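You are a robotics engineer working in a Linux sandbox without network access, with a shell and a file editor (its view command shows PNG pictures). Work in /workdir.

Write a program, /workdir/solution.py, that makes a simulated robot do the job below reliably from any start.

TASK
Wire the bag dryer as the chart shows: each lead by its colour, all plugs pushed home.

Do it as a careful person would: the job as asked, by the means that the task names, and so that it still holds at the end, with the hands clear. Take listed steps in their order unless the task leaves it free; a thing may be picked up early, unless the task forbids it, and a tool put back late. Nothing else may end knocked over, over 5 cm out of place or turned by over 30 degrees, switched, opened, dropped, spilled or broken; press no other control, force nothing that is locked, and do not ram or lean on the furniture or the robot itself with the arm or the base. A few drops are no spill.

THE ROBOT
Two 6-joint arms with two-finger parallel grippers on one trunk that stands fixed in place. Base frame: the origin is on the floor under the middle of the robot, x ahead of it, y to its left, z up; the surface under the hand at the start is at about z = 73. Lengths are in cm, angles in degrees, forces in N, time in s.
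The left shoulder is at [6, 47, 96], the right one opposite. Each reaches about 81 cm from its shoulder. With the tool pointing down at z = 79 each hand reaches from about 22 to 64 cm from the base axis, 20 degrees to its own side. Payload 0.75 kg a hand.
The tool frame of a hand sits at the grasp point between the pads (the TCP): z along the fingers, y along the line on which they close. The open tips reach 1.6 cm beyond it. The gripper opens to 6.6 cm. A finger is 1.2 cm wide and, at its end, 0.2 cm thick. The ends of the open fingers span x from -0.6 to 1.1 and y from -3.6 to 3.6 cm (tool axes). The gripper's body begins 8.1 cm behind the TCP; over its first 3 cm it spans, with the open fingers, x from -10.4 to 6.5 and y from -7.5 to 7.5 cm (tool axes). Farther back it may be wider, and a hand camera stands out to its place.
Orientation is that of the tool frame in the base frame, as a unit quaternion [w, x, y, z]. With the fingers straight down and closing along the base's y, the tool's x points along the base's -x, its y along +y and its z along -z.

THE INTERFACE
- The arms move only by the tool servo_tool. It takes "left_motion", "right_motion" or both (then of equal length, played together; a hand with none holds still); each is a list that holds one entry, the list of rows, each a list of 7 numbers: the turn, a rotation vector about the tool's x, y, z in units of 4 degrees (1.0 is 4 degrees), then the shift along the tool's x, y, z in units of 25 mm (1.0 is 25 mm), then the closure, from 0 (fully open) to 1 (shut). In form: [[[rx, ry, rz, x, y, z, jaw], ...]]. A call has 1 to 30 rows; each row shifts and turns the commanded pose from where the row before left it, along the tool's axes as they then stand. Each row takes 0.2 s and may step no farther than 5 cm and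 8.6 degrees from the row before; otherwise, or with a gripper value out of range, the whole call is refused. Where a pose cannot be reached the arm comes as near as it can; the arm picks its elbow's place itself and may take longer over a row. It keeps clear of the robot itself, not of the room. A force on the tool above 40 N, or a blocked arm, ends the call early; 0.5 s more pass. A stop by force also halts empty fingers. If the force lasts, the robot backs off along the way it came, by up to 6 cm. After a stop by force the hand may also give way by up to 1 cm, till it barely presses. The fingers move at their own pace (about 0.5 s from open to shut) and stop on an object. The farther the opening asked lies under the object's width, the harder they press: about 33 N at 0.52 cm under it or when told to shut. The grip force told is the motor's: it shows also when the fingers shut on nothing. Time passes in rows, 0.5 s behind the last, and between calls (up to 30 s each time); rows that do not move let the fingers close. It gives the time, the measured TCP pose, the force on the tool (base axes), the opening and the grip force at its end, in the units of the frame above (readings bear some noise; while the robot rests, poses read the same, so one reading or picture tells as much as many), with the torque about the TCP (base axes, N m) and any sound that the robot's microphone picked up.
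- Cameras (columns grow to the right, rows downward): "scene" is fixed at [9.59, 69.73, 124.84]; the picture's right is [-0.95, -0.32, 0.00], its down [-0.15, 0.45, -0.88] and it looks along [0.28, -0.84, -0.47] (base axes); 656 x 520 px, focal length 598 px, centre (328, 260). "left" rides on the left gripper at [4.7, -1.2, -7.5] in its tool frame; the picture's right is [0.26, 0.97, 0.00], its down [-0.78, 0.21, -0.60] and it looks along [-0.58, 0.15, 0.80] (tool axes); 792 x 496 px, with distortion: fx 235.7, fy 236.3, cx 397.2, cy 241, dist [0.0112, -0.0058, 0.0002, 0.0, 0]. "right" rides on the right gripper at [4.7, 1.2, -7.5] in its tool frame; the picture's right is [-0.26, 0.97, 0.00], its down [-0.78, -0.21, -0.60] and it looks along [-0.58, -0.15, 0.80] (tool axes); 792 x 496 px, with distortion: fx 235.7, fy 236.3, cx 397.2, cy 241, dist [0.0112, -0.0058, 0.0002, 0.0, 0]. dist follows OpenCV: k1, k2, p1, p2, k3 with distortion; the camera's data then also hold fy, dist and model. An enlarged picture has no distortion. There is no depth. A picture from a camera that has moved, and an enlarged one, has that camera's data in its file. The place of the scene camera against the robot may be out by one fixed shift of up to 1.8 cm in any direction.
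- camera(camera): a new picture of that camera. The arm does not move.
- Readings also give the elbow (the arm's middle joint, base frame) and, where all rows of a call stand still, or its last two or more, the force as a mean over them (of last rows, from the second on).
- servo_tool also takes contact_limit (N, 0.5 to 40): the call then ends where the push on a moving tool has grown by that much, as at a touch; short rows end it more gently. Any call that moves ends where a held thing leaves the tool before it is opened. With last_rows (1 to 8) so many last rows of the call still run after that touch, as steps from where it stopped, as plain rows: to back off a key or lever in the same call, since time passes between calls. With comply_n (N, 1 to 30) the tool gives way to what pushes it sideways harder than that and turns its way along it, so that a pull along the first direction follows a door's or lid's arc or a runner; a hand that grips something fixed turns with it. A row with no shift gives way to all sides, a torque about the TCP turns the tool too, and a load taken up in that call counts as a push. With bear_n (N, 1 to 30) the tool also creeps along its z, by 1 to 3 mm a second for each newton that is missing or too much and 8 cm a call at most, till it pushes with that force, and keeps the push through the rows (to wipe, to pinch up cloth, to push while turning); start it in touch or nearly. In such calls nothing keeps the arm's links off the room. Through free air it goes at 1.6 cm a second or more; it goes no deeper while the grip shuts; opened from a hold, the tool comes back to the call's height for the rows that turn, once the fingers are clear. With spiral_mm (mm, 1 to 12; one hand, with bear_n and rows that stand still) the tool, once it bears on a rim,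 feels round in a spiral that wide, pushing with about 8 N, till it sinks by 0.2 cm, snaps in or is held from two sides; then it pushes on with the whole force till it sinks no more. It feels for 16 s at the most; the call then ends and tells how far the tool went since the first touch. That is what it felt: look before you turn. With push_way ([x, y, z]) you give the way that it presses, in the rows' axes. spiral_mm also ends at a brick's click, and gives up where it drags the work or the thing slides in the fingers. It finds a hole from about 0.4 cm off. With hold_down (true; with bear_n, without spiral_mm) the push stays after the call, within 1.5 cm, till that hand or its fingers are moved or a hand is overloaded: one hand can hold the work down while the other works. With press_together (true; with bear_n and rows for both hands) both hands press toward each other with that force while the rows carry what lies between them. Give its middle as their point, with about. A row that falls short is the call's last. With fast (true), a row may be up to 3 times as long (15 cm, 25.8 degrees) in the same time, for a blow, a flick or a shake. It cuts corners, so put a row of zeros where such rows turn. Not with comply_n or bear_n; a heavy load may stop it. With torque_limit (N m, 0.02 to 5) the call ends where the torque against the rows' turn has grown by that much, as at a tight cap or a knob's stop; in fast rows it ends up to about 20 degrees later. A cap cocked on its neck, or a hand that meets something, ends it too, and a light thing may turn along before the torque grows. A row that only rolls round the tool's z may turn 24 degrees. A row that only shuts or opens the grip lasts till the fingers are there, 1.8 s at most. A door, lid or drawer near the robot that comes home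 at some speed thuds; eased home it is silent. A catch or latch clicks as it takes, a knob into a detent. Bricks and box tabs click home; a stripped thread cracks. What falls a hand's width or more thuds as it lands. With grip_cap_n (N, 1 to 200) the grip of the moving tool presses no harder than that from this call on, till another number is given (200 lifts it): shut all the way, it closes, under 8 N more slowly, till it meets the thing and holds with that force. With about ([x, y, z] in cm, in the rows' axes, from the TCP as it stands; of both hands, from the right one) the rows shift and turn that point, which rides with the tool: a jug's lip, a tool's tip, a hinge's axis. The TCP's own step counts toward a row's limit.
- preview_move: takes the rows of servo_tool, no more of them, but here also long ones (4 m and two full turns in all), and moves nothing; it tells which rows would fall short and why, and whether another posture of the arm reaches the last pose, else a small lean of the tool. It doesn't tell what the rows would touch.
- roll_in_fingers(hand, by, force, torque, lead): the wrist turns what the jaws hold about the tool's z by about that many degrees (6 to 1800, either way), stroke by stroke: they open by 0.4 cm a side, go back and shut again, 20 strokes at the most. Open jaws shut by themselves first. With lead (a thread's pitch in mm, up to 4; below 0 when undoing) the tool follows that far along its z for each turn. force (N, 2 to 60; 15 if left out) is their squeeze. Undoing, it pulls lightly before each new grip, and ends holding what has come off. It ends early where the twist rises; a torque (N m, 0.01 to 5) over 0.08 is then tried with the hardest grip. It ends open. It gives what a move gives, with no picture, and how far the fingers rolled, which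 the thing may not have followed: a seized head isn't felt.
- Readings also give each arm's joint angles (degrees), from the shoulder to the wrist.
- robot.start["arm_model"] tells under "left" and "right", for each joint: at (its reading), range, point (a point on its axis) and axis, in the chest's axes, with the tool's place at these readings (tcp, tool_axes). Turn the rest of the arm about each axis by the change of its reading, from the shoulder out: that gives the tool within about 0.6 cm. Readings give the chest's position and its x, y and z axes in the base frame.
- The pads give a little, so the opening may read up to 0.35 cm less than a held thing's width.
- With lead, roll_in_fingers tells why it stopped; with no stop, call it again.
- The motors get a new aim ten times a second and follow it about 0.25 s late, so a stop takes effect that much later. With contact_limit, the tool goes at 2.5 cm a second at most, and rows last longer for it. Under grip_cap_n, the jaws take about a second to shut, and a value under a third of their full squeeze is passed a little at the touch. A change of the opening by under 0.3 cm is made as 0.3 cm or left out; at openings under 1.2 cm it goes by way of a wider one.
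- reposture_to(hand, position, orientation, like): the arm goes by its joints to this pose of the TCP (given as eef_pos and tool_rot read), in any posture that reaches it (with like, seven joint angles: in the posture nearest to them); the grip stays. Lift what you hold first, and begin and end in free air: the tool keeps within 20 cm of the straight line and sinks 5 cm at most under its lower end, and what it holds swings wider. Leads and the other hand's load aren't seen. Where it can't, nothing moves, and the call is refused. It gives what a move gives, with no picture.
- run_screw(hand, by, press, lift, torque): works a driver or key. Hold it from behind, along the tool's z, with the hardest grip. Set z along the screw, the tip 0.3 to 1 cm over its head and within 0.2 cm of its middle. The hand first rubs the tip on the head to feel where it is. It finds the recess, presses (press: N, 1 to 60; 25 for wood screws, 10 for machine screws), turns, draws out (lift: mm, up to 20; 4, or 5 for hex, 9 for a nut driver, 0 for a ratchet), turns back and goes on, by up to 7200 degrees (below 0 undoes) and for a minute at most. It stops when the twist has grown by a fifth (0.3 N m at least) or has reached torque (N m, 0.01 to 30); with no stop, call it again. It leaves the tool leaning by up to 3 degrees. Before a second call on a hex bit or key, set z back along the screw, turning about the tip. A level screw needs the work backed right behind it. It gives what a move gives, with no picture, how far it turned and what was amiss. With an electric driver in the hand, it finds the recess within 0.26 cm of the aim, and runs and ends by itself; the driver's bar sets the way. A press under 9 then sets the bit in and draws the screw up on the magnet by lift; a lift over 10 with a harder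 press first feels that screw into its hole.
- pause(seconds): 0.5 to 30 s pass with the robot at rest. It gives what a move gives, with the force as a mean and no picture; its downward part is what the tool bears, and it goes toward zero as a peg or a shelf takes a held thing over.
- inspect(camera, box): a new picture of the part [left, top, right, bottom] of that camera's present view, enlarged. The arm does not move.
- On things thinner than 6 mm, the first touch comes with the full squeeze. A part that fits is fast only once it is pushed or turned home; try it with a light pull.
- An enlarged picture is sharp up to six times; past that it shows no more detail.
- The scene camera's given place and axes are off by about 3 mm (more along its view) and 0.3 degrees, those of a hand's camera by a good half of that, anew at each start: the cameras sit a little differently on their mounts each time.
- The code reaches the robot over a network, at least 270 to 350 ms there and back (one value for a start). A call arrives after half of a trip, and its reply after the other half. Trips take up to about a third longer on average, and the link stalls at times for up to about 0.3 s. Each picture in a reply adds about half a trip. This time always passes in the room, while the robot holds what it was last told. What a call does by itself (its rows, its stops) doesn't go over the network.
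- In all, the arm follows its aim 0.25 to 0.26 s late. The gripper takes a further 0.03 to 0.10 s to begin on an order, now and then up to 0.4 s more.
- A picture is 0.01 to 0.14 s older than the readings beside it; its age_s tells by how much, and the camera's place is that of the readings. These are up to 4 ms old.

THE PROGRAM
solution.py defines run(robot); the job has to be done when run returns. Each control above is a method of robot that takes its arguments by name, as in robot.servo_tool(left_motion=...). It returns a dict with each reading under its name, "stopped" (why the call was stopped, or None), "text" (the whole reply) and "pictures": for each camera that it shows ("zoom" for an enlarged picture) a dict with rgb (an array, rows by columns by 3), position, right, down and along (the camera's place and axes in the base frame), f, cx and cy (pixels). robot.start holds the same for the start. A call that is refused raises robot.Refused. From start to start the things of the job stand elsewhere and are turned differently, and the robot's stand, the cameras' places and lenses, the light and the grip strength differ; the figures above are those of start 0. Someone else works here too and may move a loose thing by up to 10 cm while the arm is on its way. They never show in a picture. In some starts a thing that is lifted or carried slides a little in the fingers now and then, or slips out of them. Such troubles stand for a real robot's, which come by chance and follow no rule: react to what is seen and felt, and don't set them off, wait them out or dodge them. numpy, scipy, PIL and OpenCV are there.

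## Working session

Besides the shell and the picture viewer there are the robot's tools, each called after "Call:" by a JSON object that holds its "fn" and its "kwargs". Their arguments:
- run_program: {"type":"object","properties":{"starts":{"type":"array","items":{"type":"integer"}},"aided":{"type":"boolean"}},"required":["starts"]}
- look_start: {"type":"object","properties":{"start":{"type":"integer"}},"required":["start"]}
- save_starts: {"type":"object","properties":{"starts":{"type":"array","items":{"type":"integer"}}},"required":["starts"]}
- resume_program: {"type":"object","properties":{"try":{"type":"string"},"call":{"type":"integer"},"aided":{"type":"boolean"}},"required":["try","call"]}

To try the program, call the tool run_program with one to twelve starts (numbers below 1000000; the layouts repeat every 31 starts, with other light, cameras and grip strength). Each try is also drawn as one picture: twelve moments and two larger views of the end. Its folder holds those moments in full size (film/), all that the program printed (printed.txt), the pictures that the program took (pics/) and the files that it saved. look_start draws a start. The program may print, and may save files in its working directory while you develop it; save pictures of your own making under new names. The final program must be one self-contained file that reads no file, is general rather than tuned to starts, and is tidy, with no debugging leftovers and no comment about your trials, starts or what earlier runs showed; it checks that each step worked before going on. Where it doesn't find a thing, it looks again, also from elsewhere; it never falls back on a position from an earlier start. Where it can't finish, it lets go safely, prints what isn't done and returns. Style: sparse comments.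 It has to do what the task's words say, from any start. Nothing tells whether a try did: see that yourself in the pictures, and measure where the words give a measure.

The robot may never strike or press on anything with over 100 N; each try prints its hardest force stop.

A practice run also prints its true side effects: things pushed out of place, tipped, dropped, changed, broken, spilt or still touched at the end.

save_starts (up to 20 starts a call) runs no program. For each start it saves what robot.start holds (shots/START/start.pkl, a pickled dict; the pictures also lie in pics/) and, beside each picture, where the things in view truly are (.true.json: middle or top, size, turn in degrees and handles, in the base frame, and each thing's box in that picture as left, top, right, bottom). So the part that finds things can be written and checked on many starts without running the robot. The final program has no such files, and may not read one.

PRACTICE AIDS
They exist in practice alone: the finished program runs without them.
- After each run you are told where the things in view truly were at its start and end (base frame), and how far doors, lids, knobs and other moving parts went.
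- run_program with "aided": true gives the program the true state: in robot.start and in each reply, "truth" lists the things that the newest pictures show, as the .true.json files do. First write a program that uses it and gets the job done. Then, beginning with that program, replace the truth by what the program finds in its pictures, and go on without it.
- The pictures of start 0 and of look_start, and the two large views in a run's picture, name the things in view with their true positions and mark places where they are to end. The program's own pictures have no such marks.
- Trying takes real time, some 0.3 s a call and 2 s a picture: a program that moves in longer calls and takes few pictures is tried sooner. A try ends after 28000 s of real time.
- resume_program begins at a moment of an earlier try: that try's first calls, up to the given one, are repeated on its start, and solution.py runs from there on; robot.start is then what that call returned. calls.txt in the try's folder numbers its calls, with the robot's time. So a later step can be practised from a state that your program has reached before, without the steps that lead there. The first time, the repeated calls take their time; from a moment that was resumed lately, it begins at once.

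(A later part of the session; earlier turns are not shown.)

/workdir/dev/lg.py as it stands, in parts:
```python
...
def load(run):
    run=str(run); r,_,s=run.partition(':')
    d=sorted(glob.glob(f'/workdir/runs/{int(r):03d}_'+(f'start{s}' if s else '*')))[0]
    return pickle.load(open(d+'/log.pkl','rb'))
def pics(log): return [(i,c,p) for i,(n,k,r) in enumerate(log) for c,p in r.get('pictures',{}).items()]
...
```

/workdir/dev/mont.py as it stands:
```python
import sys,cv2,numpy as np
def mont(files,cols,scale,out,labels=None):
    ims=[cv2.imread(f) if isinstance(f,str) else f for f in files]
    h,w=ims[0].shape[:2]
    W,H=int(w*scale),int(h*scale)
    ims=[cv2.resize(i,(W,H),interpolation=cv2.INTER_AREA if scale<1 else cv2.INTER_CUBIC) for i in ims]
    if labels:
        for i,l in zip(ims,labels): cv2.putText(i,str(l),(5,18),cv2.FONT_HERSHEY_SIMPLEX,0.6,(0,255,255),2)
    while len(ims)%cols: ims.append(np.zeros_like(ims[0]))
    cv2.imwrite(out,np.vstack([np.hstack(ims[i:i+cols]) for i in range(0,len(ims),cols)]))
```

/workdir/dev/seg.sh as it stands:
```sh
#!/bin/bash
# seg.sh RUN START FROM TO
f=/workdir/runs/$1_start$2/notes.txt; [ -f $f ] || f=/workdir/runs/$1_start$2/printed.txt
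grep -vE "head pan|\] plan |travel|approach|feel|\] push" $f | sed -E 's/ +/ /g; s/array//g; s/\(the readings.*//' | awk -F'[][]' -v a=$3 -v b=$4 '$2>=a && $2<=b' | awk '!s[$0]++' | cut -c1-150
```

```bash
cd /workdir/dev; cat p4_arms.py; cat x11.py d_log.py x10.py
```

```text
# ---------------------------------------------------------------- the arms

FINGERS_DOWN = frame(np.diag([-1.0, 1.0, -1.0]))
FULL_OPENING = 6.6
# per joint: how far it trails its aim through friction, and its stiffness in N cm a radian
SLACK = np.radians([0.18, 0.8, 0.25, 0.1, 0.1, 0.0])
STIFFNESS = np.degrees([112, 500, 450, 130, 300, 100])


def tool_pose(x, y, z, yaw=0.0, pitch=0.0):
    return shift(x, y, z) @ turned(yaw, pitch) @ FINGERS_DOWN


def distance(a, b):
    """How far two poses lie apart, in cm and in degrees."""
    return norm(a[:3, 3] - b[:3, 3]), np.degrees(norm(rotvec(inv(a) @ b)))


class Arm:
    """The kinematics of one arm in the base frame; joints are in radians."""

    def __init__(self, start, side):
        model = start['arm_model'][side]
        self.used = [i for i, axis in enumerate(model['axis']) if norm(axis) > 0.5]
        chest = frame(Rotation.from_matrix(np.array(start['chest axes']).T).as_matrix(), start['chest position'])
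        axes = np.array(model['axis'])[self.used] @ chest[:3, :3].T
        self.axes = axes / norm(axes, axis=1, keepdims=True)
        self.points = carry(chest, np.array(model['point'])[self.used])
        self.tool = chest @ frame(Rotation.from_matrix(np.array(model['tool_axes']).T).as_matrix(), model['tcp'])
        self.limits = np.radians(model['range'])[self.used]
        self.tool, self.axes, self.points = self.chain(-np.radians(model['at'])[self.used])

    def chain(self, joints):
        """The tool's pose, and each joint's axis and a point on it."""
        pose, axes, points = np.eye(4), [], []
        turns = Rotation.from_rotvec(self.axes * joints[:, None]).as_matrix()
        for axis, point, turn in zip(self.axes, self.points, turns):
            axes.append(pose[:3, :3] @ axis)
            points.append(carry(pose, point))
            pose = pose @ frame(turn, point - turn @ point)
        return pose @ self.tool, np.array(axes), np.array(points)

    def pose(self, joints):
        return self.chain(joints)[0]

    def jacobian(self, joints, point=(0, 0, 0)):
        """Turn and shift of a point of the tool for each joint."""
        pose, axes, points = self.chain(joints)
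        return np.vstack([axes.T, np.cross(axes, carry(pose, point) - points).T])

    def bring(self, joints, point, place):
        """The joints with the first three changed so that a point of the tool comes to this place."""
        joints = joints.copy()
        for _ in range(25):
            miss = place - carry(self.pose(joints), point)
            if norm(miss) < 0.002:
                return joints
            slope = self.jacobian(joints, point)[3:, :3]
            step = np.linalg.solve(slope.T @ slope + 0.3 * np.eye(3), slope.T @ miss)
            joints[:3] += step / max(1, abs(step).max() / 0.4)
        return None

    def solve(self, goal, bend):
        """The joints for this pose with the wrist bent this way (1 or -1), or None out of reach."""
        wrist = carry(inv(self.tool), self.points[4])
        joints = self.bring(np.radians([40, 20, 90, 0, 0, 0]), wrist, carry(goal, wrist))
        if joints is None:
            return None
        basis = np.column_stack([self.axes[3], self.axes[4], np.cross(self.axes[3], self.axes[4])])
        rest = basis.T @ self.tool[:3, :3] @ self.pose(joints)[:3, :3].T @ goal[:3, :3] @ self.tool[:3, :3].T @ basis
        roll, pitch = np.arctan2(bend * rest[1, 0], -bend * rest[2, 0]), bend * np.arccos(np.clip(rest[0, 0], -1, 1))
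        spin = np.arctan2(bend * rest[0, 1], bend * rest[0, 2]) * np.sign(self.axes[3] @ self.axes[5])
        return np.r_[joints[:3], roll, pitch, spin]

    def strain(self, joints):
        """A cost for postures near a joint's limit, a stretched elbow or a straight wrist."""
        if joints is None:
            return np.inf
        margin = np.degrees(np.minimum(joints - self.limits[:, 0], self.limits[:, 1] - joints))
        margin = np.r_[margin / (10, 10, 10, 40, 10, 25), np.degrees([joints[2] - 0.25, abs(joints[4])]) / (45, 18)]
        return np.inf if margin.min() < 0.15 else np.sum((1 / np.minimum(margin, 1) - 1) ** 2)


class Calibration:
    """Kalman filter for where the bench stands, and how far each arm is from its readings.

    Per arm: six joint offsets, six sags under the hand's weight, and the camera's turn and shift on its mount.
    """
    ARM = {'left': slice(4, 22), 'right': slice(22, 40)}

    def __init__(self):
        arm = np.r_[[0.05] * 6, [0.015] * 6, [0.004] * 3, [0.15] * 3]
        self.values = np.r_[50.0, 0.0, 73.0, 0.0, np.zeros(36)]
        self.covariance = np.diag(np.r_[10, 20, 1, 8, arm, arm] ** 2)

    def bench(self):
        return shift(*self.values[:3]) @ turned(self.values[3])

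    def update(self, predict, camera, spread):
        """Fits the values to a camera pose that was seen, unless that is far from the predicted one."""
        def miss(values):
            self.values = values
            off = inv(camera) @ predict()
            return np.r_[rotvec(off), off[:3, 3]]

        noise = np.diag(np.repeat([np.radians(np.hypot(spread[0], 0.25)), np.hypot(spread[1], 0.07)], 3) ** 2)
        values = before = self.values
        for _ in range(3):
            now = miss(values)
            slope = np.column_stack([(miss(values + 1e-5 * e) - now) / 1e-5 for e in np.eye(len(values))])
            surprise = slope @ (values - before) - now
            weight = inv(slope @ self.covariance @ slope.T + noise)
            gain = self.covariance @ slope.T @ weight
            values = before + gain @ surprise
        taken = surprise @ weight @ surprise < 40
        self.values = values if taken else before
        if taken:
            self.covariance = self.covariance - gain @ slope @ self.covariance
        return taken


class Hand:
    """One arm with its gripper and camera. Poses are true ones, in the bench frame."""

    def __init__(self, robot, side, calibration):
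        self.robot, self.side, self.calibration = robot, side, calibration
        self.sign = 1 if side == 'left' else -1
        self.arm = Arm(robot.start, side)
        self.lens = Picture(robot.start['pictures'][side])
        self.opening, self.fixes, self.clicks = FULL_OPENING, 0, 0
        self.leaning, self.waist_torque = 1, 760
        self.take(robot.start)
        self.mount = inv(self.arm.pose(self.joints)) @ self.lens.read
        self.aim, self.bias, self.trim = self.joints, np.zeros(6), np.eye(4)

    def reading(self, name):
        return self.state[f'{self.side}_{name}']

    def take(self, state):
        """Takes in a reply; the tool's pose sharpens the rounded joint angles."""
        self.state = state
        self.clicks += 'snap' in state['text'] or 'click' in state['text']
        joints = np.radians(self.reading('joint angles'))[self.arm.used]
        pose = self.arm.pose(joints)
        turn = Rotation.from_quat(np.roll(self.reading('tool_rot'), -1)).as_matrix() @ pose[:3, :3].T
        weights = np.repeat([0.6, 0.08], 3)
        slope = np.vstack([self.arm.jacobian(joints) * weights[:, None], np.eye(6)])
        miss = np.r_[np.r_[rotvec(turn), self.reading('eef_pos') - pose[:3, 3]] * weights, np.zeros(6)]
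        self.joints = joints + np.linalg.lstsq(slope, miss, rcond=None)[0]

    def offsets(self, joints):
        values = self.calibration.values[Calibration.ARM[self.side]]
        return values[:6] - values[6:12] * self.arm.jacobian(joints)[5] / 40

    def pose(self, joints=None):
        joints = self.joints if joints is None else joints
        return self.trim @ inv(self.calibration.bench()) @ self.arm.pose(joints + self.offsets(joints))

    def camera_in_tool(self):
        return self.mount @ twist(self.calibration.values[Calibration.ARM[self.side]][12:])

    def camera(self):
        return self.pose() @ self.camera_in_tool()

    def solve(self, goal, bend=None):
        """The joint readings at which the tool has this pose, or None."""
        bend = bend or np.sign(self.joints[4] + self.offsets(self.joints)[4])
        joints = self.arm.solve(self.calibration.bench() @ inv(self.trim) @ goal, bend)
        return None if joints is None else joints - self.offsets(joints - self.offsets(joints))

    def nearby(self, goal, point=(0, 0, 0), hold=np.ones(6)):
        """Joints close to the present ones that bring a point of the tool exactly, and its turn nearly, to the goal."""
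        joints, weights = self.joints, np.repeat([12.0, 10.0], 3)
        turn = self.calibration.bench()[:3, :3]
        for _ in range(4):
            pose = self.pose(joints)
            miss = np.r_[turn @ rotvec(goal @ inv(pose)), turn @ (carry(goal, point) - carry(pose, point))]
            slope = self.arm.jacobian(joints + self.offsets(joints), point) * weights[:, None]
            joints = joints + np.linalg.solve(slope.T @ slope + np.diag(hold),
                                              slope.T @ (miss * weights) + hold * (self.joints - joints))
        return joints

    def force(self):
        """The force on the tool, roughly."""
        return self.calibration.bench()[:3, :3].T @ self.reading('force')

    def send(self, aims, rest=0, pace=3.0, **options):
        """Moves the joints' aim through these postures, the tool's on straight lines; tells why it was stopped."""
        closure = min(1.0, max(0.0, 1 - self.opening / FULL_OPENING))
        poses = [self.arm.pose(self.aim)]
        for aim in aims:
            start, end = poses[-1], self.arm.pose(aim)
            far, turn = distance(start, end)
            count = int(np.ceil(max(far / pace, turn / 5, abs(aim - self.aim).max() / 0.12, 1)))
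            for share in np.arange(1, count + 1) / count:
                joints = self.aim + (aim - self.aim) * share
                straight = self.arm.bring(joints, (0, 0, 0), start[:3, 3] + (end[:3, 3] - start[:3, 3]) * share)
                poses.append(self.arm.pose(joints if straight is None else straight))
            self.aim = aim
        rows = []
        for start, end in zip(poses, poses[1:] + poses[-1:] * rest):
            parts = int(np.ceil(max(np.array(distance(start, end)) / (4.5, 8)) + 1e-9))
            step, turn = (inv(start) @ end)[:3, 3] / parts, rotvec(inv(start) @ end) / parts
            rows += [[*np.degrees(turn) / 4, *step @ Rotation.from_rotvec(turn * i).as_matrix() / 2.5, closure]
                     for i in range(parts)]
        for first in range(0, len(rows), 30):
            motion = [[[float(value) for value in row] for row in rows[first:first + 30]]]
            self.take(self.robot.servo_tool(**{f'{self.side}_motion': motion}, **options))
            if self.state['stopped']:
                self.aim = self.joints + self.bias
                break
        return self.state['stopped']

    def lead(self, start, goal):
        """The aim that takes the joints from start to goal in spite of their friction."""
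        return goal + self.bias + SLACK * np.clip((goal - start) / np.radians(0.12), -1, 1)

    def drive(self, *postures, **options):
        """Moves through postures in free air, and learns from the last how the joints trail their aim."""
        starts = (self.joints, *postures)
        stopped = self.send([self.lead(start, goal) for start, goal in zip(starts, postures)], **options)
        if abs(postures[-1][1] - starts[-2][1]) > np.radians(0.1):
            self.leaning = np.sign(postures[-1][1] - starts[-2][1])
        if distance(self.arm.pose(self.aim), self.arm.pose(self.joints))[0] > 3.5:
            self.aim = self.joints + self.bias
        elif not stopped:
            self.bias = np.clip(self.bias + np.clip(0.6 * (postures[-1] - self.joints), -0.006, 0.006), -0.04, 0.04)
        return stopped

    def nudge(self, goal, point):
        """A small exact move. The shoulder sticks at small steps, above all backward, so the rest does those."""
        joints = self.nearby(goal, point)
        if -0.4 < np.degrees(joints[1] - self.joints[1]) * self.leaning < 0.12:
            joints = self.nearby(goal, point, np.array([1, 1e7, 1, 1, 1, 1]))
        return self.drive(joints)

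    def settle(self, goal, point, within, tries):
        """Small moves till a point of the tool is this close to where the goal has it."""
        for _ in range(tries):
            miss = carry(goal, point) - carry(self.pose(), point)
            if (abs(miss) < within).all() and distance(goal, self.pose())[1] < 3 or self.nudge(goal, point):
                break

    def press(self, goal, point, force):
        """Pushes a point of the tool along the bench's x with this force, while it keeps the goal's y, z and turn."""
        here = shift(carry(self.pose(), point)[0] - carry(goal, point)[0]) @ goal
        joints, deeper = self.nearby(here, point), self.nearby(shift(0.25 if force else 0) @ here, point)
        slope = self.arm.jacobian(self.joints + self.offsets(self.joints), point)
        levers = slope[3:].T @ self.calibration.bench()[:3, :3]
        # The soft waist may be wound up only so far; beyond that the socket has to bear a push from the side.
        waist = levers[0, 0] * force
        aside = (np.clip(waist, -self.waist_torque, self.waist_torque) - waist) / levers[0, 1]
        load = levers @ (force, aside, 0) / STIFFNESS
        if self.send([self.lead(self.joints, deeper) - deeper + joints + load], rest=2, pace=0.7):
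            self.waist_torque *= 0.94

    def reposture(self, joints):
        pose = self.arm.pose(joints)
        like = np.zeros(7)
        like[self.arm.used] = np.degrees(joints)
        with suppress(self.robot.Refused):
            self.take(self.robot.reposture_to(
                hand=self.side, position=pose[:3, 3].tolist(), like=like.tolist(),
                orientation=np.roll(Rotation.from_matrix(pose[:3, :3]).as_quat(), 1).tolist()))
            self.aim = joints

    def grip(self, opening):
        self.opening = opening
        self.send([], rest=4)
        return self.reading('grip_width')

    def holds(self):
        return self.opening == 0 and self.reading('grip_width') > 0.9

    def look(self):
        return Picture(self.robot.camera(camera=self.side)['pictures'][self.side])

    def zoom(self, point, times):
        """An enlarged picture around a point of the bench frame."""
        half = self.lens.size / times / 2
        middle = np.clip(self.lens.pixels(carry(inv(self.camera()), point)), half, self.lens.size - half)
        box = [int(value) for value in (*(middle - half), *(middle + half))]
        return Picture(self.robot.inspect(camera=self.side, box=box)['pictures']['zoom'])

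    def fix(self, *pictures):
        """Takes the hand's bearings from the panels in these pictures; tells whether that worked."""
        found = locate(pictures, self.camera()) if self.fixes else search_panels(pictures, self.camera())
        if not found or len(found[1]) < 8:
            return False
        trim, self.trim = self.trim, np.eye(4)
        if not self.calibration.update(self.camera, found[0], found[2]):
            self.trim = trim
            return False
        self.trim = found[0] @ inv(self.camera())
        self.fixes += 1
        return True

def trial(robot):
    seed = int(abs(robot.start['left_eef_pos'][0] * 100 + robot.start['right_eef_pos'][1] * 100000))
    rng = np.random.default_rng(seed)
    picks = set(rng.choice(10, 3, replace=False).tolist())
    stale = int(rng.integers(8))
    orig, conn, n = Job.convey, Job.connect, [0, 0]
    def convey(self, hand, held, *places):
        k = n[0]; n[0] += 1
        if k in picks:
            m = min(len(places), int(rng.integers(2, len(places) + 3)))
            orig(self, hand, held, *places[:m])
            if m == 5 and rng.random() < .6:
                orig(self, hand, held, shift(.5, rng.uniform(-1, 1), 0) @ places[-1] @ turned(rng.uniform(-15, 15)))
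            note('!! INJECT', m, (hand.pose() @ held)[:3, 3])
            hand.grip(3.2); hand.grip(0)
            raise Trouble('injected slip')
        orig(self, hand, held, *places)
    def connect(self, socket):
        k = n[1]; n[1] += 1
        if k == stale:
            d = rng.uniform(-7, 7, 2); p = self.plugs[socket]
            self.plugs[socket] = raised(shift(*d) @ p @ turned(rng.uniform(-25, 25)), -4, 0)
            note('!! STALE', d)
        return conn(self, socket)
    Job.convey, Job.connect = convey, connect
    job_run(robot)

import pickle, time, glob
np.set_printoptions(precision=2, suppress=True, linewidth=170)
RESUME = None
SPY = None
NOTES = open('notes.txt', 'w')
def note(*words):
    if SPY.script: return
    print(f'[{len(SPY.log)}]', *[round(float(w), 2) if isinstance(w, (float, np.floating)) else w for w in words], file=NOTES, flush=True)
class Spy:
    def __init__(s, robot):
        s._r = robot; s.start = robot.start; s.log = []; s.Refused = robot.Refused; s.script = []
        if RESUME:
            s.start, log = pickle.load(open('/workdir/runs/' + RESUME[0] + '/log.pkl', 'rb'))
            s.script = log[:RESUME[1]]
            for n, k, r in s.script:
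                for p in r.get('pictures', {}).values():
                    if isinstance(p['rgb'], bytes): p['rgb'] = cv2.imdecode(np.frombuffer(p['rgb'], np.uint8), 1)
    def __getattr__(s, name):
        f = getattr(s._r, name)
        def call(**kw):
            if s.script:
                n, k, r = s.script.pop(0)
                assert n == name, (n, name, len(s.log))
                s.log.append((n, k, r))
                if not s.script: print('--- live ---')
                return r
            r = f(**kw); s.log.append((name, kw, r))
            more = [l for l in r['text'].split('\n') if not l.startswith(('left', 'right', 'chest', 't:'))] if 'left_eef_pos' in r else []
            more = [l for l in more if not l.startswith(('stops so far', 'head pan'))]
            if more or r['stopped']: note('!!', r['stopped'], more)
            return r
        return call
    def save(s):
        for n, k, r in s.log:
            for p in r.get('pictures', {}).values():
                if not isinstance(p['rgb'], bytes): p['rgb'] = cv2.imencode('.png', np.ascontiguousarray(p['rgb']))[1].tobytes()
        pickle.dump((s.start, s.log), open('log.pkl', 'wb'))
job_run = run
def run(robot):
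    global SPY
    SPY = Spy(robot)
    try: trial(SPY)
    finally: SPY.save()

RESUME = ('019_start3086', 305)
def trial(robot):
    import sys, io, contextlib
    sys.path.insert(0, '/workdir/dev')
    import core19 as C
    class Stop(Exception): pass
    jobs, step = [], C.Job.next_step
    def next_step(self):
        if not robot.script:
            jobs.append(self); raise Stop
        return step(self)
    C.Job.next_step = next_step
    with contextlib.suppress(Stop): C.trial(robot)
    job = jobs[0]; job.__class__ = Job; job.pulls = Counter(); job.plugs.clear()
    for h in job.hands: h.__class__ = Hand
    job.proceed()
    print(job.home, job.failures)
```

```bash
cd /workdir/dev; grep -nE "INJECT|STALE|=== next|!! plug|seen red" ../runs/021_start7869/notes.txt | sed -E 's/ +/ /g; s/array//g' | cut -c1-170; echo; grep -nE "INJECT|STALE|=== next|!! plug|room|down" ../runs/021_start14172/notes.txt | sed -E 's/ +/ /g; s/array//g' | cut -c1-120; sed -n 246,275p p5_job.py; cat lg.py
```

```text
17:[19] seen red 2 ('1', ([-8.39, 3.92, 0.31]), 17) ('paste warmer', ([-12.78, 29.5 , 0.35]), 10)
23:[22] seen red 1 ('1', ([-8.45, 3.92, 0.45]), 14) ('paste warmer', ([-12.78, 29.5 , 0.35]), 10)
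27:[22] === next connect drying plate
49:[52] seen red 1 ('1', ([-8.43, 3.98, 0.38]), 15) ('paste warmer', ([-12.78, 29.5 , 0.35]), 10)
53:[52] === next connect blower
54:[52] !! STALE [-4.32 0.42]
58:[55] === next connect blower
64:[64] !! INJECT 5 [ -2.58 -30.91 3.66]
65:[66] !! plug for blower injected slip
67:[71] seen red 1 ('1', ([-8.7 , 3.9 , 0.38]), 21) ('paste warmer', ([-12.78, 29.5 , 0.35]), 10)
70:[71] === next connect bag counter
77:[79] !! INJECT 4 [-4.26 16.18 3.93]
78:[81] !! plug for bag counter injected slip
80:[86] seen red 2 ('1', ([-8.62, 3.71, 0.23]), 21) ('paste warmer', ([-12.79, 29.54, 0.34]), 11)
84:[86] === next connect paste warmer
109:[118] seen red 1 ('1', ([-8.73, 3.82, 0.34]), 26)
113:[118] === next connect bag counter
145:[159] seen red 1 ('1', ([-8.68, 3.79, 0.33]), 25)
149:[159] === next connect blower
172:[189] seen red 1 ('1', ([-8.5 , 3.1 , 0.27]), 23)
180:[189] === next move_aside 3
187:[196] !! INJECT 4 [ -5.28 -10.22 1.35]
188:[198] !! plug for 3 injected slip
190:[204] seen red 1 ('1', ([-8.55, 3.09, 0.31]), 23)
198:[204] === next move_aside 3
206:[220] seen red 1 ('1', ([-8.55, 3.1 , 0.3 ]), 23)
210:[220] === next connect 4
240:[257] === next connect 3
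278:[304] === next move_aside 2
287:[317] === next connect 1
291:[320] !! plug for 1 the plug is not where it was
295:[327] seen red 1 ('1', ([-1.19, -6.31, 0.31]), 3)
297:[327] === next connect 2
318:[354] === next connect 1
329:[357] !! plug for 1 the plug is not where it was

27:[24] === next connect blower
28:[24] !! STALE [-6.92 -0.42]
32:[27] !! plug for blower the plug is not where it was
37:[32] === next connect 3
41:[35] room 7.3
42:[37] down [0.14 0.08 0.08] [ 0.39 -0.61 0.4 ]
62:[59] === next connect 4
66:[62] room 3.3
67:[65] down [0.01 0.03 0.06] [-1.05 -2.88 0.5 ]
88:[88] === next connect bag counter
93:[92] room 3.06
94:[94] down [ 0.01 -0.11 0.04] [-3.68 1.26 10.7 ]
95:[96] !! INJECT 5 [-2.81 16.08 3.72]
96:[98] !! plug for bag counter injected slip
102:[103] === next connect paste warmer
106:[106] room 8.1
107:[108] down [0.06 0.05 0.08] [-10.1 5.97 14.9 ]
125:[130] === next connect bag counter
129:[135] room 7.91
130:[138] down [-0.19 0.01 -0.03] [-5.22 5.19 10.3 ]
131:[140] !! INJECT 3 [-4.11 15.9 6.62]
133:[142] !! plug for bag counter injected slip
137:[148] === next connect blower
142:[152] room 2.58
143:[154] down [0.1 0.02 0.02] [-1.21 -0.48 1.3 ]
167:[181] === next connect drying plate
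177:[183] === next connect drying plate
201:[192] down [ 0.04 -0.08 -0.05] [-2.63 -1.96 3. ]
206:[199] === next connect drying plate
212:[206] room 0.58
217:[210] room 0.42
218:[212] down [ 0.08 -0.09 0.1 ] [-0.11 -0.6 0.5 ]
219:[213] !! plug for drying plate the fingers shut to 1.6 cm
223:[218] === next connect drying plate
229:[225] room 0.44
234:[229] room 0.44
235:[231] down [ 0.19 -0.08 -0.01] [-1.12 -1.48 0.9 ]
236:[232] !! plug for drying plate the fingers shut to 1.6 cm
241:[237] === next connect drying plate
247:[244] room 0.44
252:[248] room 0.42
253:[250] down [-0.06 -0.04 0.05] [0.51 0.49 1.6 ]
254:[251] !! plug for drying plate the fingers shut to 1.6 cm
259:[256] === next connect bag counter
264:[262] room 10.02
269:[266] room 11.03
270:[268] down [-0.2 0.05 -0. ] [-5.24 3.79 7.8 ]
274:[276] === next connect bag counter
278:[281] room 9.3
279:[283] down [-0.01 -0.13 -0.04] [-1.07 2.02 1.2 ]
280:[285] !! INJECT 4 [-3.93 15.98 4.12]
281:[287] !! plug for bag counter injected slip
285:[294] === next connect bag counter
289:[299] room 8.96
294:[303] room 11.39
295:[305] down [0.08 0.01 0.03] [-0.19 0.6 1. ]
299:[313] === next connect bag counter
303:[318] room 8.82
304:[322] down [ 0.17 -0.07 0.1 ] [ 1.08 -1.42 -0.9 ]
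323:[347] === next connect drying plate
330:[355] room 0.42
331:[358] down [-0.02 -0.04 -0.03] [-0.13 -2. 1.7 ]
332:[359] !! plug for drying plate the fingers shut to 1.6 cm
337:[364] === next connect drying plate
343:[371] room 0.4
344:[373] down [ 0.04 -0.13 -0.02] [-1.02 -1.38 1.1 ]
345:[374] !! plug for drying plate the fingers shut to 1.6 cm
350:[379] === next connect drying plate
354:[382] room 0.42
355:[384] down [ 0.19 0. -0.03] [-1.43 -1.98 1.3 ]
356:[385] !! plug for drying plate the fingers shut to 1.6 cm
359:[387] === next move_aside 1
365:[392] room 6.59
366:[395] down [-0.03 -0.17 -0. ] [-1.39 0.42 7.4 ]
370:[403] === next connect 2
374:[406] room 3.68
375:[408] down [-0.06 -0.02 -0.01] [-3.14 3.45 4.8 ]
393:[431] === next connect 1
397:[434] room 4.01
398:[436] down [-0.02 0.04 0.02] [-1.87 2.03 1.6 ]
            start = [hand.solve(shift(z=z) @ level(plug) @ grasp, bend) for z in (0, 4)]
            cost = max(map(hand.arm.strain, start)) + 8 * self.obstruction(level(plug) @ grasp)
            cost += abs(pitch - favoured) / 100 - 0.1 * bend + flip / 90
            for goal in goals if cost < np.inf else ():
                end = [hand.solve(shift(x) @ goal @ grasp, bend) for x in ((0.5, -3) if into_socket else (0,))]
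                strain = max(map(hand.arm.strain, end)) + 8 * intrusion(goal @ about_middle(turned(0, -2)) @ grasp)
                if strain < np.inf and abs(end[0] - start[0]).max() < 2.4:
                    lever = carry(inv(self.calibration.bench() @ goal), hand.arm.points[0])[1]
                    options.append((cost + strain + abs(lever) / 40 + abs(angles(goal)).sum() / 30, hand, bend, grasp, goal))
        best = min(options, key=lambda option: option[0])
        note('plan', best[0], best[1].side, best[2], angles(best[3] @ FINGERS_DOWN), angles(best[4]))
        return best

    # handling a plug

    def hover(self, hand, socket, bend, grasp):
        """Stands over the plug and measures it; gives how near another lead comes, or None if it needs a new plan."""
        colour, planned = self.colour[socket], level(self.plugs[socket])
        self.use(hand)
        for _ in range(3):
            due = self.plugs.pop(socket)
            if not self.travel(hand, shift(z=3.5) @ level(due) @ grasp, bend, WIDE_OPENING):
                raise Trouble('the hand does not get to the plug')
            wide = hand.look()
            hand.fix(wide)
            view = Overview(wide, hand.camera())
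            seen, _ = fit_plug(wide, colour, inv(view.camera) @ due, (6, 6, 12, 1, 1, 0.5), 0.8)
            plug, share = self.measure(hand, colour, view.camera @ seen, (3, 3, 3, 0.4, 0.3, 0.4),
                                       (np.eye(4), turned(180) @ shift(LENGTH)), enough=0.95)
            plugs = [plug] if share > 0.55 else [p for p in self.loose_plugs(view, colour) if distance(p, due)[0] < 6]
import pickle,glob,sys,cv2,numpy as np
from mont import mont
def load(run):
    run=str(run); r,_,s=run.partition(':')
    d=sorted(glob.glob(f'/workdir/runs/{int(r):03d}_'+(f'start{s}' if s else '*')))[0]
    return pickle.load(open(d+'/log.pkl','rb'))
def pics(log): return [(i,c,p) for i,(n,k,r) in enumerate(log) for c,p in r.get('pictures',{}).items()]
def show(log,calls,cols,sc):
    ims=[]
    for c in calls:
        p=list(log[c-1][2]['pictures'].values())[0]; im=p['rgb']
        if isinstance(im,bytes): im=cv2.imdecode(np.frombuffer(im,np.uint8),1)
        ims.append(cv2.resize((im[::-1,::-1,::-1] if log[c-1][1].get('camera')!='scene' else im[...,::-1]).copy(),(792,496)))
    mont(ims,cols,sc,'/workdir/dev/m1.png',[f'call{c}' for c in calls])
if __name__=='__main__':
    st,log=load(sys.argv[1]); P=pics(log)
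    if len(sys.argv)==2: print([(i+1,c) for n,(i,c,p) in enumerate(P)]); sys.exit()
    show(log,eval('np.r_['+sys.argv[2]+']'),int(sys.argv[3]),float(sys.argv[4]))
```

```bash
cd /workdir/dev; ./seg.sh 021 7869 296 362; python3 - <<'E'
from lg import *
st,log=load('21:7869')
print([(i+1,c) for i,c,p in pics(log) if 298<i<375])
st,log=load('21:14172')
print([(i+1,c) for i,c,p in pics(log) if 176<i<216])
E
./seg.sh 021 14172 181 214
```

```text
[301] measure [-0.08 -2.01 4.04] [0.01 0.32 0.48] 0.84
[301] RESULT 3 True 0.08
[304] seen white 1 ('2', ([-10.24, 7.13, 0.31]), -3)
[304] free 2 -2.54 [-5.5 10.13 0.47]
[304] free 1 -2.02 [-5.5 4.6 0.47]
[304] === next move_aside 2
[307] measure [-10.38 7.23 0.55] [-2. 0.56 -0.6 ] 0.87
[307] room 0.1
[309] down [-0.02 0.09 -0.01] [-1.69 0.82 1.3 ]
[317] seen white 1 ('2', ([-5.93, 10.18, 0.39]), 16)
[317] === next connect 1
[320] measure [-8.61 3.24 0.3 ] [23.71 -2.63 1.87] 0
[320] !! plug for 1 the plug is not where it was
[325] seen white 1 ('2', ([-5.86, 10.21, 0.4 ]), 18)
[327] seen red 1 ('1', ([-1.19, -6.31, 0.31]), 3)
[327] seen white 1 ('2', ([-5.97, 10.35, 0.38]), 18)
[327] === next connect 2
[330] measure [-6.06 10.28 0.5 ] [18.22 -0.54 -0.31] 0.98
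[330] room 3.7
[332] down [-0.16 0.16 -0.09] [-2.27 2.53 2. ]
[336] measure [-2.67 2.14 3.68] [0.09 0.88 0.39] 0.56
[339] touch [ 0.08 0.02 -0.04]
[345] !! None ['heard: snap']
[351] measure [-0.03 1.98 4.05] [ 0.34 0.21 -0.24] 1.0
[351] RESULT 2 True 0.03
[354] === next connect 1
[354] free 1 -0.78 [-15.5 0.44 0.47]
[357] !! plug for 1 the plug is not where it was
[(300, 'left'), (301, 'zoom'), (304, 'left'), (306, 'left'), (307, 'zoom'), (317, 'left'), (319, 'left'), (320, 'zoom'), (325, 'left'), (327, 'left'), (329, 'left'), (330, 'zoom'), (335, 'left'), (336, 'zoom'), (350, 'left'), (351, 'zoom'), (354, 'left'), (357, 'right'), (362, 'left'), (364, 'left'), (366, 'left'), (368, 'left'), (370, 'left'), (372, 'left'), (374, 'left')]
[(178, 'zoom'), (181, 'right'), (183, 'right'), (186, 'right'), (189, 'right'), (199, 'right'), (201, 'right'), (202, 'zoom'), (205, 'right'), (206, 'zoom'), (209, 'right'), (210, 'zoom')]
[181] seen red 1 ('1', ([-4.5 , 3.6 , 0.43]), 14)
[181] seen white 2 ('2', ([-10.24, 10.1 , 0.38]), 17) ('bag counter', ([-5.21, 15.41, 0.42]), -39)
[181] seen yellow 1 ('drying plate', ([ -6.05, -35.31, 0.46]), -91)
[181] === next connect drying plate
[181] free drying plate -1.44 [ -4.5 -26.31 0.47]
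[183] === next connect drying plate
[183] free drying plate -1.99 [ -4.5 -24.52 0.47]
[186] cord 12 4.21 [ -6.14 -24.99 0.33] [-64.04 -0. 0. ] [-3.95 4.99 0. ]
[192] down [ 0.04 -0.08 -0.05] [-2.63 -1.96 3. ]
[199] seen red 1 ('1', ([-4.48, 3.63, 0.41]), 14)
[199] seen white 2 ('2', ([-10.24, 10.1 , 0.38]), 17) ('bag counter', ([-5.16, 15.47, 0.37]), -37)
[199] seen yellow 1 ('drying plate', ([-10.22, -32.77, 0.42]), -91)
[199] === next connect drying plate
[202] measure [-11.14 -32.16 1.41] [-89.98 0.81 5.24] 0.56
[206] measure [-11.07 -31.93 1.67] [-90.96 -3.66 14.19] 0.63
[206] room 0.58
[206] free drying plate -1.91 [ -4.5 -22.93 0.47]
[210] measure [-11.08 -31.96 1.45] [-90.99 -3.96 17.59] 0.68
[210] room 0.42
[212] down [ 0.08 -0.09 0.1 ] [-0.11 -0.6 0.5 ]
[213] !! plug for drying plate the fingers shut to 1.6 cm
```

```bash
cd /workdir/dev; python3 lg.py 21:7869 "304,306,317,319,327,357" 2 0.9; cp m1.png m2.png; python3 lg.py 21:14172 "181,186,199,201,209,210" 2 0.9
```

```text
(no output)
```

View /workdir/dev/m2.png

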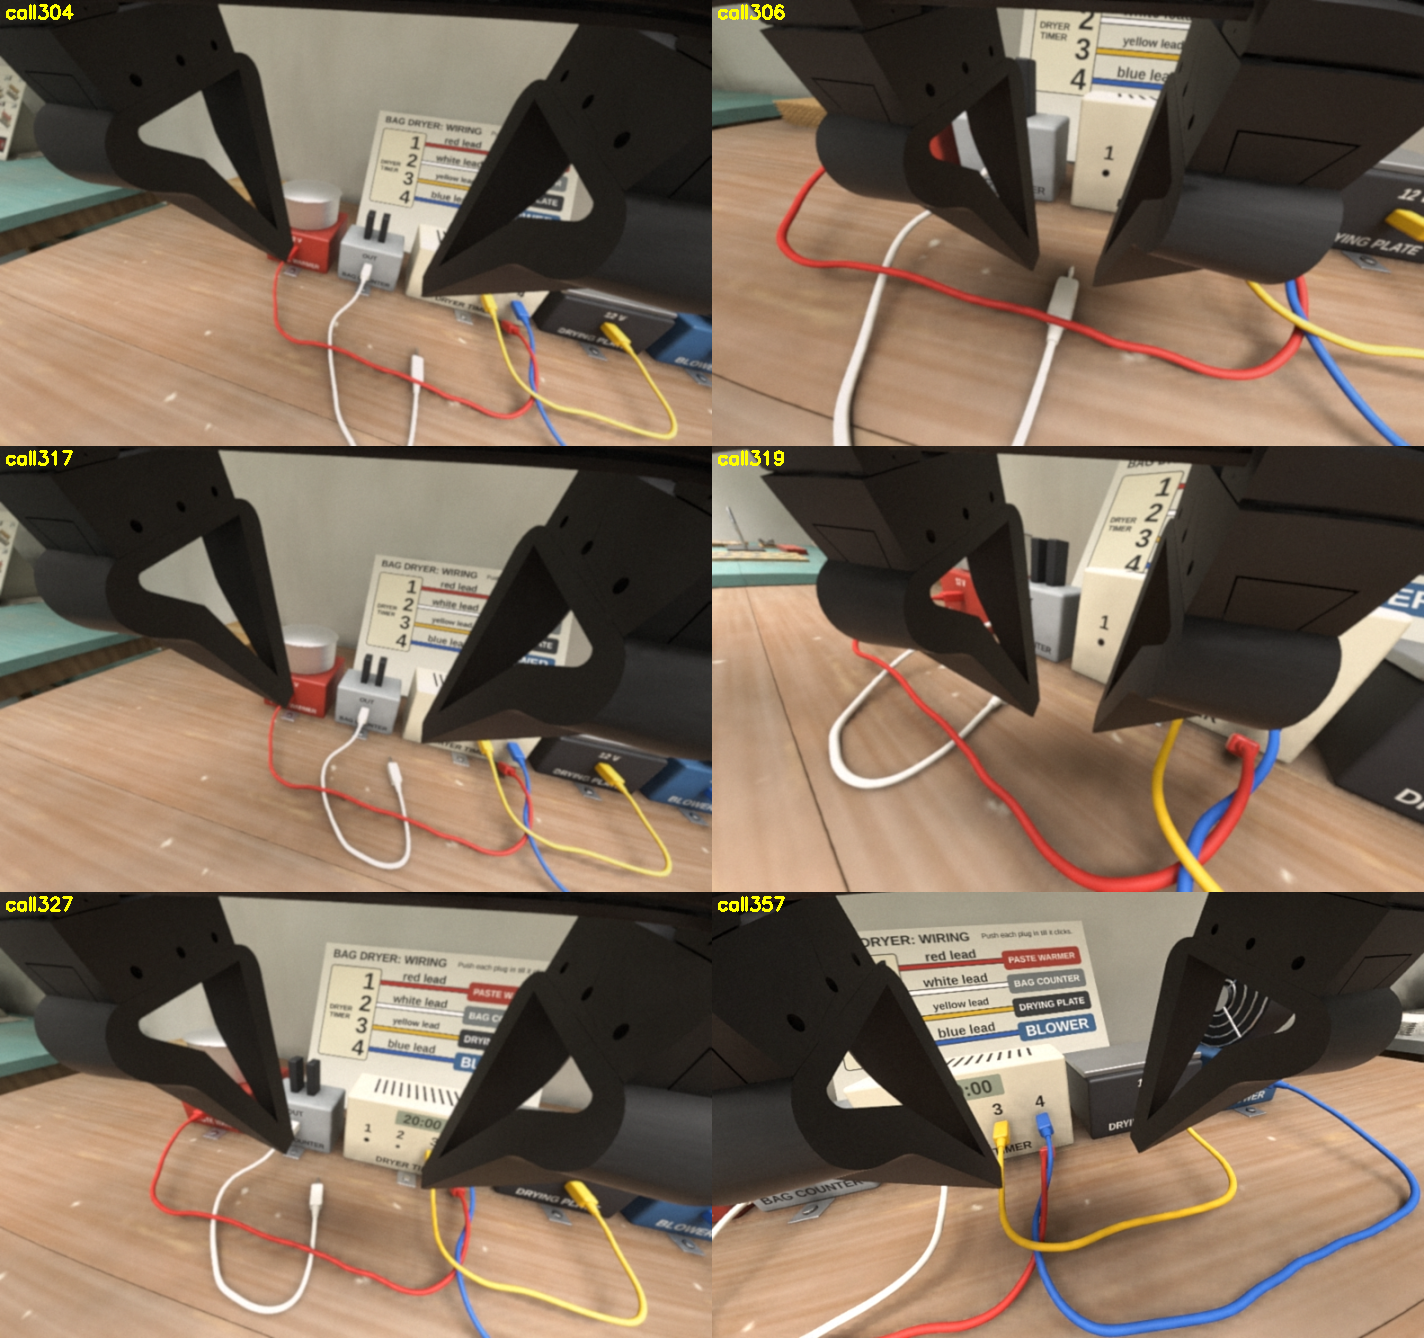

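View /workdir/dev/m1.png

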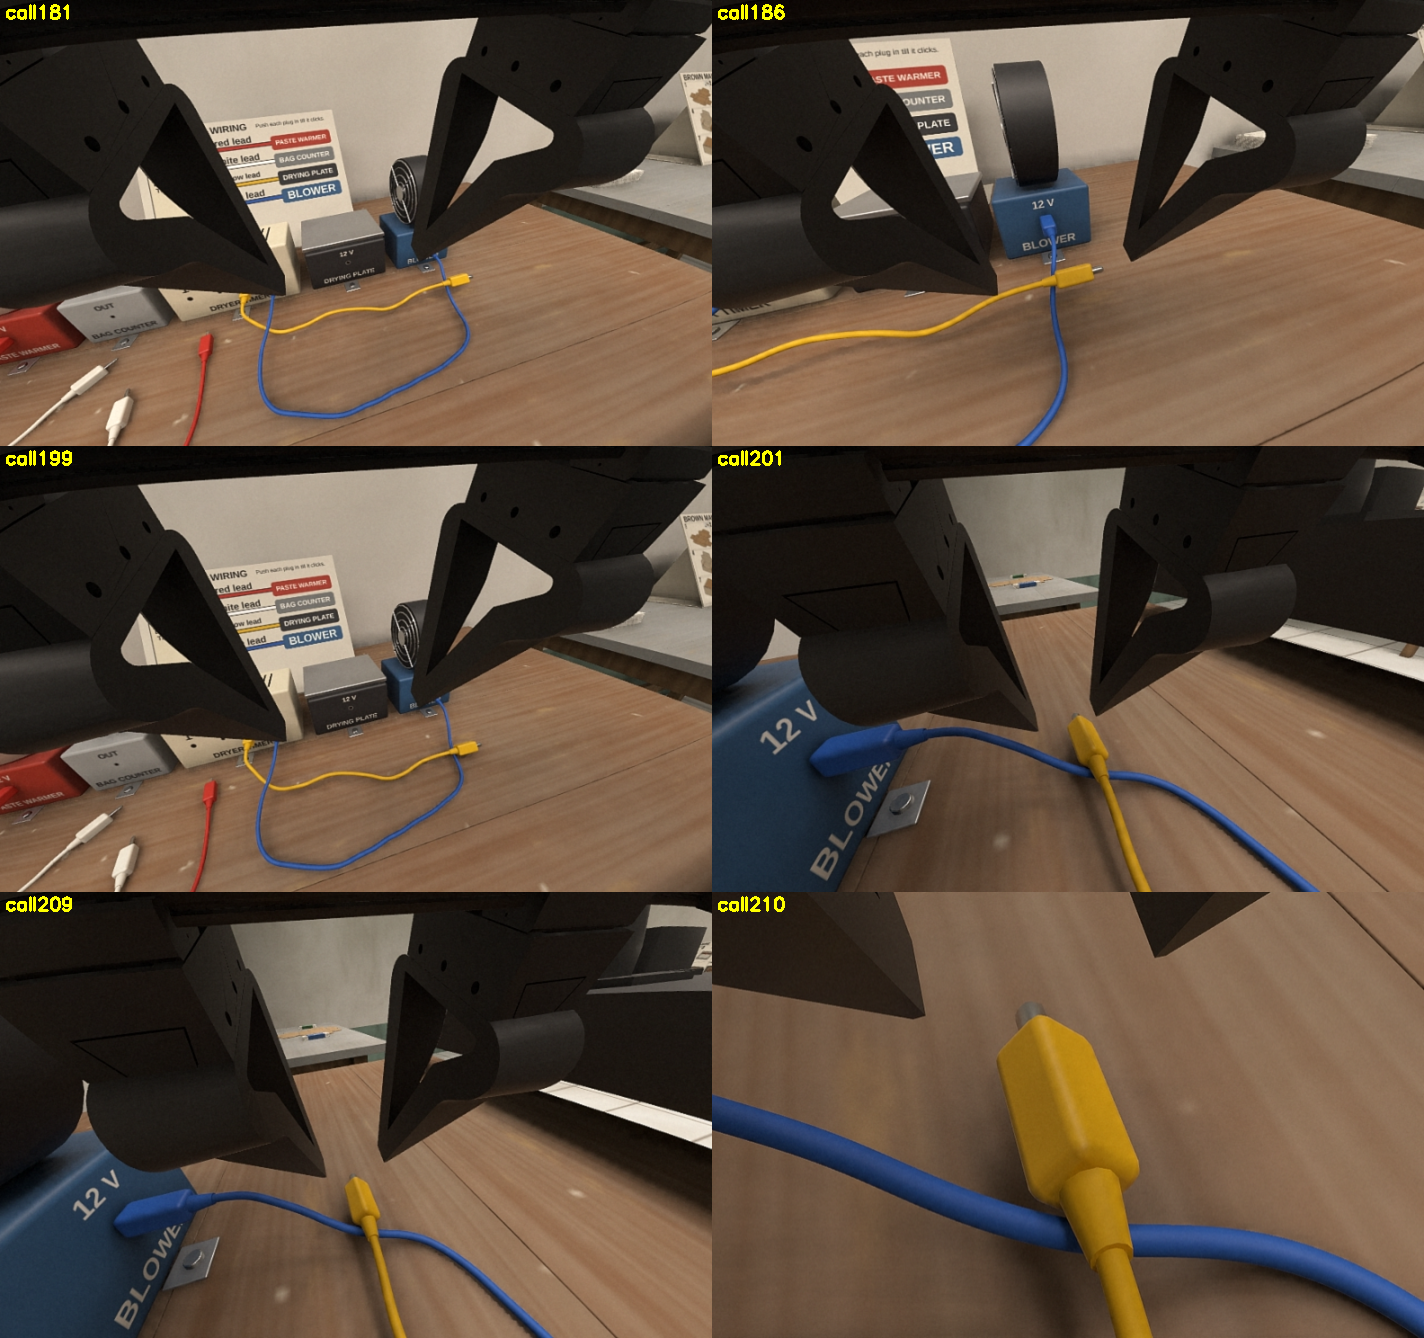

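```bash
cd /workdir/dev; python3 - <<'E'
from lg import *
st,log=load('21:7869')
print([(i+1,c) for i,c,p in pics(log) if i<298 and c!='zoom'])
st,log=load('21:14172')
print([(i+1,c) for i,c,p in pics(log) if i<182 and c!='zoom'])
E
./seg.sh 021 7869 189 257 | grep -v measure; ./seg.sh 021 14172 0 181 | grep -E "seen (yellow|blue)|next"
```

```text
[(3, 'left'), (5, 'left'), (7, 'left'), (11, 'right'), (13, 'right'), (15, 'right'), (19, 'left'), (22, 'right'), (24, 'right'), (32, 'right'), (48, 'right'), (52, 'right'), (54, 'right'), (58, 'right'), (71, 'right'), (74, 'left'), (86, 'left'), (88, 'left'), (95, 'left'), (114, 'left'), (118, 'left'), (120, 'left'), (126, 'left'), (136, 'left'), (155, 'left'), (159, 'left'), (162, 'right'), (169, 'right'), (185, 'right'), (189, 'right'), (191, 'right'), (204, 'right'), (206, 'right'), (220, 'right'), (223, 'left'), (229, 'left'), (238, 'left'), (253, 'left'), (257, 'left'), (259, 'left'), (268, 'left'), (281, 'left')]
[(3, 'left'), (6, 'left'), (9, 'left'), (13, 'right'), (15, 'right'), (17, 'right'), (21, 'left'), (24, 'right'), (26, 'right'), (32, 'right'), (34, 'right'), (40, 'right'), (55, 'right'), (59, 'right'), (61, 'right'), (68, 'right'), (84, 'right'), (88, 'right'), (91, 'left'), (103, 'left'), (105, 'left'), (111, 'left'), (126, 'left'), (130, 'left'), (134, 'left'), (148, 'left'), (151, 'right'), (157, 'right'), (177, 'right'), (181, 'right')]
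[189] seen red 1 ('1', ([-8.5 , 3.1 , 0.27]), 23)
[189] seen white 1 ('2', ([-11.19, 9.05, 0.42]), 12)
[189] seen yellow 1 ('3', ([-5.98, -9.45, 0.31]), -26)
[189] seen blue 1 ('4', ([-8.78, -1.74, 0.42]), -14)
[189] free 3 -3.32 [ -5.5 -10.2 0.47]
[189] free 2 -3.12 [-10.5 11.3 0.47]
[189] free 4 -2.25 [-5.5 -4.74 0.47]
[189] free 1 -2.92 [-5.5 5.35 0.47]
[189] === next move_aside 3
[192] room 9.95
[194] down [-0.03 0.03 -0.03] [-1.32 -1.28 0.9 ]
[196] !! INJECT 4 [ -5.28 -10.22 1.35]
[198] !! plug for 3 injected slip
[204] seen red 1 ('1', ([-8.55, 3.09, 0.31]), 23)
[204] seen white 1 ('2', ([-11.2 , 9.03, 0.45]), 11)
[204] seen yellow 1 ('3', ([-5.87, -9.27, 0.3 ]), -21)
[204] seen blue 1 ('4', ([-8.78, -1.75, 0.43]), -14)
[204] free 3 -3.32 [ -5.5 -10.02 0.47]
[204] free 2 -3.12 [-10.5 11.28 0.47]
[204] free 4 -2.26 [-5.5 -4.75 0.47]
[204] free 1 -2.91 [-5.5 5.34 0.47]
[204] === next move_aside 3
[207] room 10.09
[212] down [-0.03 0.01 -0.04] [ 2.35 3.77 -0.7 ]
[220] seen red 1 ('1', ([-8.55, 3.1 , 0.3 ]), 23)
[220] seen white 1 ('2', ([-11.2 , 9.03, 0.42]), 11)
[220] seen yellow 1 ('3', ([ -5.65, -10.66, 0.27]), -20)
[220] seen blue 1 ('4', ([-8.81, -1.76, 0.44]), -14)
[220] === next connect 4
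[224] room 2.28
[226] down [ 0.04 -0.06 0.09] [-0.59 0.71 2.5 ]
[235] touch [ 0.02 0.19 -0.24]
[243] touch [0.12 0.02 0.02]
[248] !! None ['heard: snap']
[254] RESULT 4 True -0.05
[257] seen white 1 ('2', ([-10.2 , 7.13, 0.35]), -3)
[257] seen yellow 1 ('3', ([ -5.6 , -11.07, 0.3 ]), -26)
[257] === next connect 3
[21] seen yellow 1 ('drying plate', ([ -6.71, -11.69, 0.3 ]), -4)
[21] seen blue 1 ('4', ([-13.48, 5.94, 0.36]), 18)
[24] seen yellow 2 ('drying plate', ([ -7.59, -27.21, 0.32]), -3) ('3', ([ -6.68, -11.49, 0.31]), -1)
[24] seen blue 2 ('blower', ([ -5.62, -19.9 , 0.45]), 16) ('4', ([-13.51, 5.98, 0.45]), 17)
[24] === next connect blower
[32] seen yellow 2 ('drying plate', ([ -7.57, -27.01, 0.29]), -1) ('3', ([ -6.71, -11.41, 0.28]), 1)
[32] seen blue 2 ('blower', ([ -5.64, -19.95, 0.43]), 15) ('4', ([-13.54, 5.92, 0.44]), 17)
[32] === next connect 3
[59] seen yellow 1 ('drying plate', ([ -7.51, -25.62, 0.3 ]), -43)
[59] seen blue 2 ('blower', ([ -5.62, -19.9 , 0.46]), 17) ('4', ([-13.49, 6.02, 0.43]), 18)
[59] === next connect 4
[88] seen yellow 1 ('drying plate', ([ -7.51, -25.59, 0.27]), -43)
[88] seen blue 1 ('blower', ([ -5.62, -19.9 , 0.43]), 17)
[88] === next connect bag counter
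[103] seen yellow 1 ('drying plate', ([ -7.68, -25.63, 0.4 ]), -46)
[103] seen blue 1 ('blower', ([ -5.65, -19.84, 0.48]), 16)
[103] === next connect paste warmer
[130] === next connect bag counter
[148] === next connect blower
[181] seen yellow 1 ('drying plate', ([ -6.05, -35.31, 0.46]), -91)
[181] === next connect drying plate
```

```bash
cd /workdir/dev; python3 lg.py 21:7869 "22,189,220,223,238,257" 2 0.9; cp m1.png m2.png; python3 lg.py 21:14172 "24,59,88,151" 2 0.9
```

```text
(no output)
```

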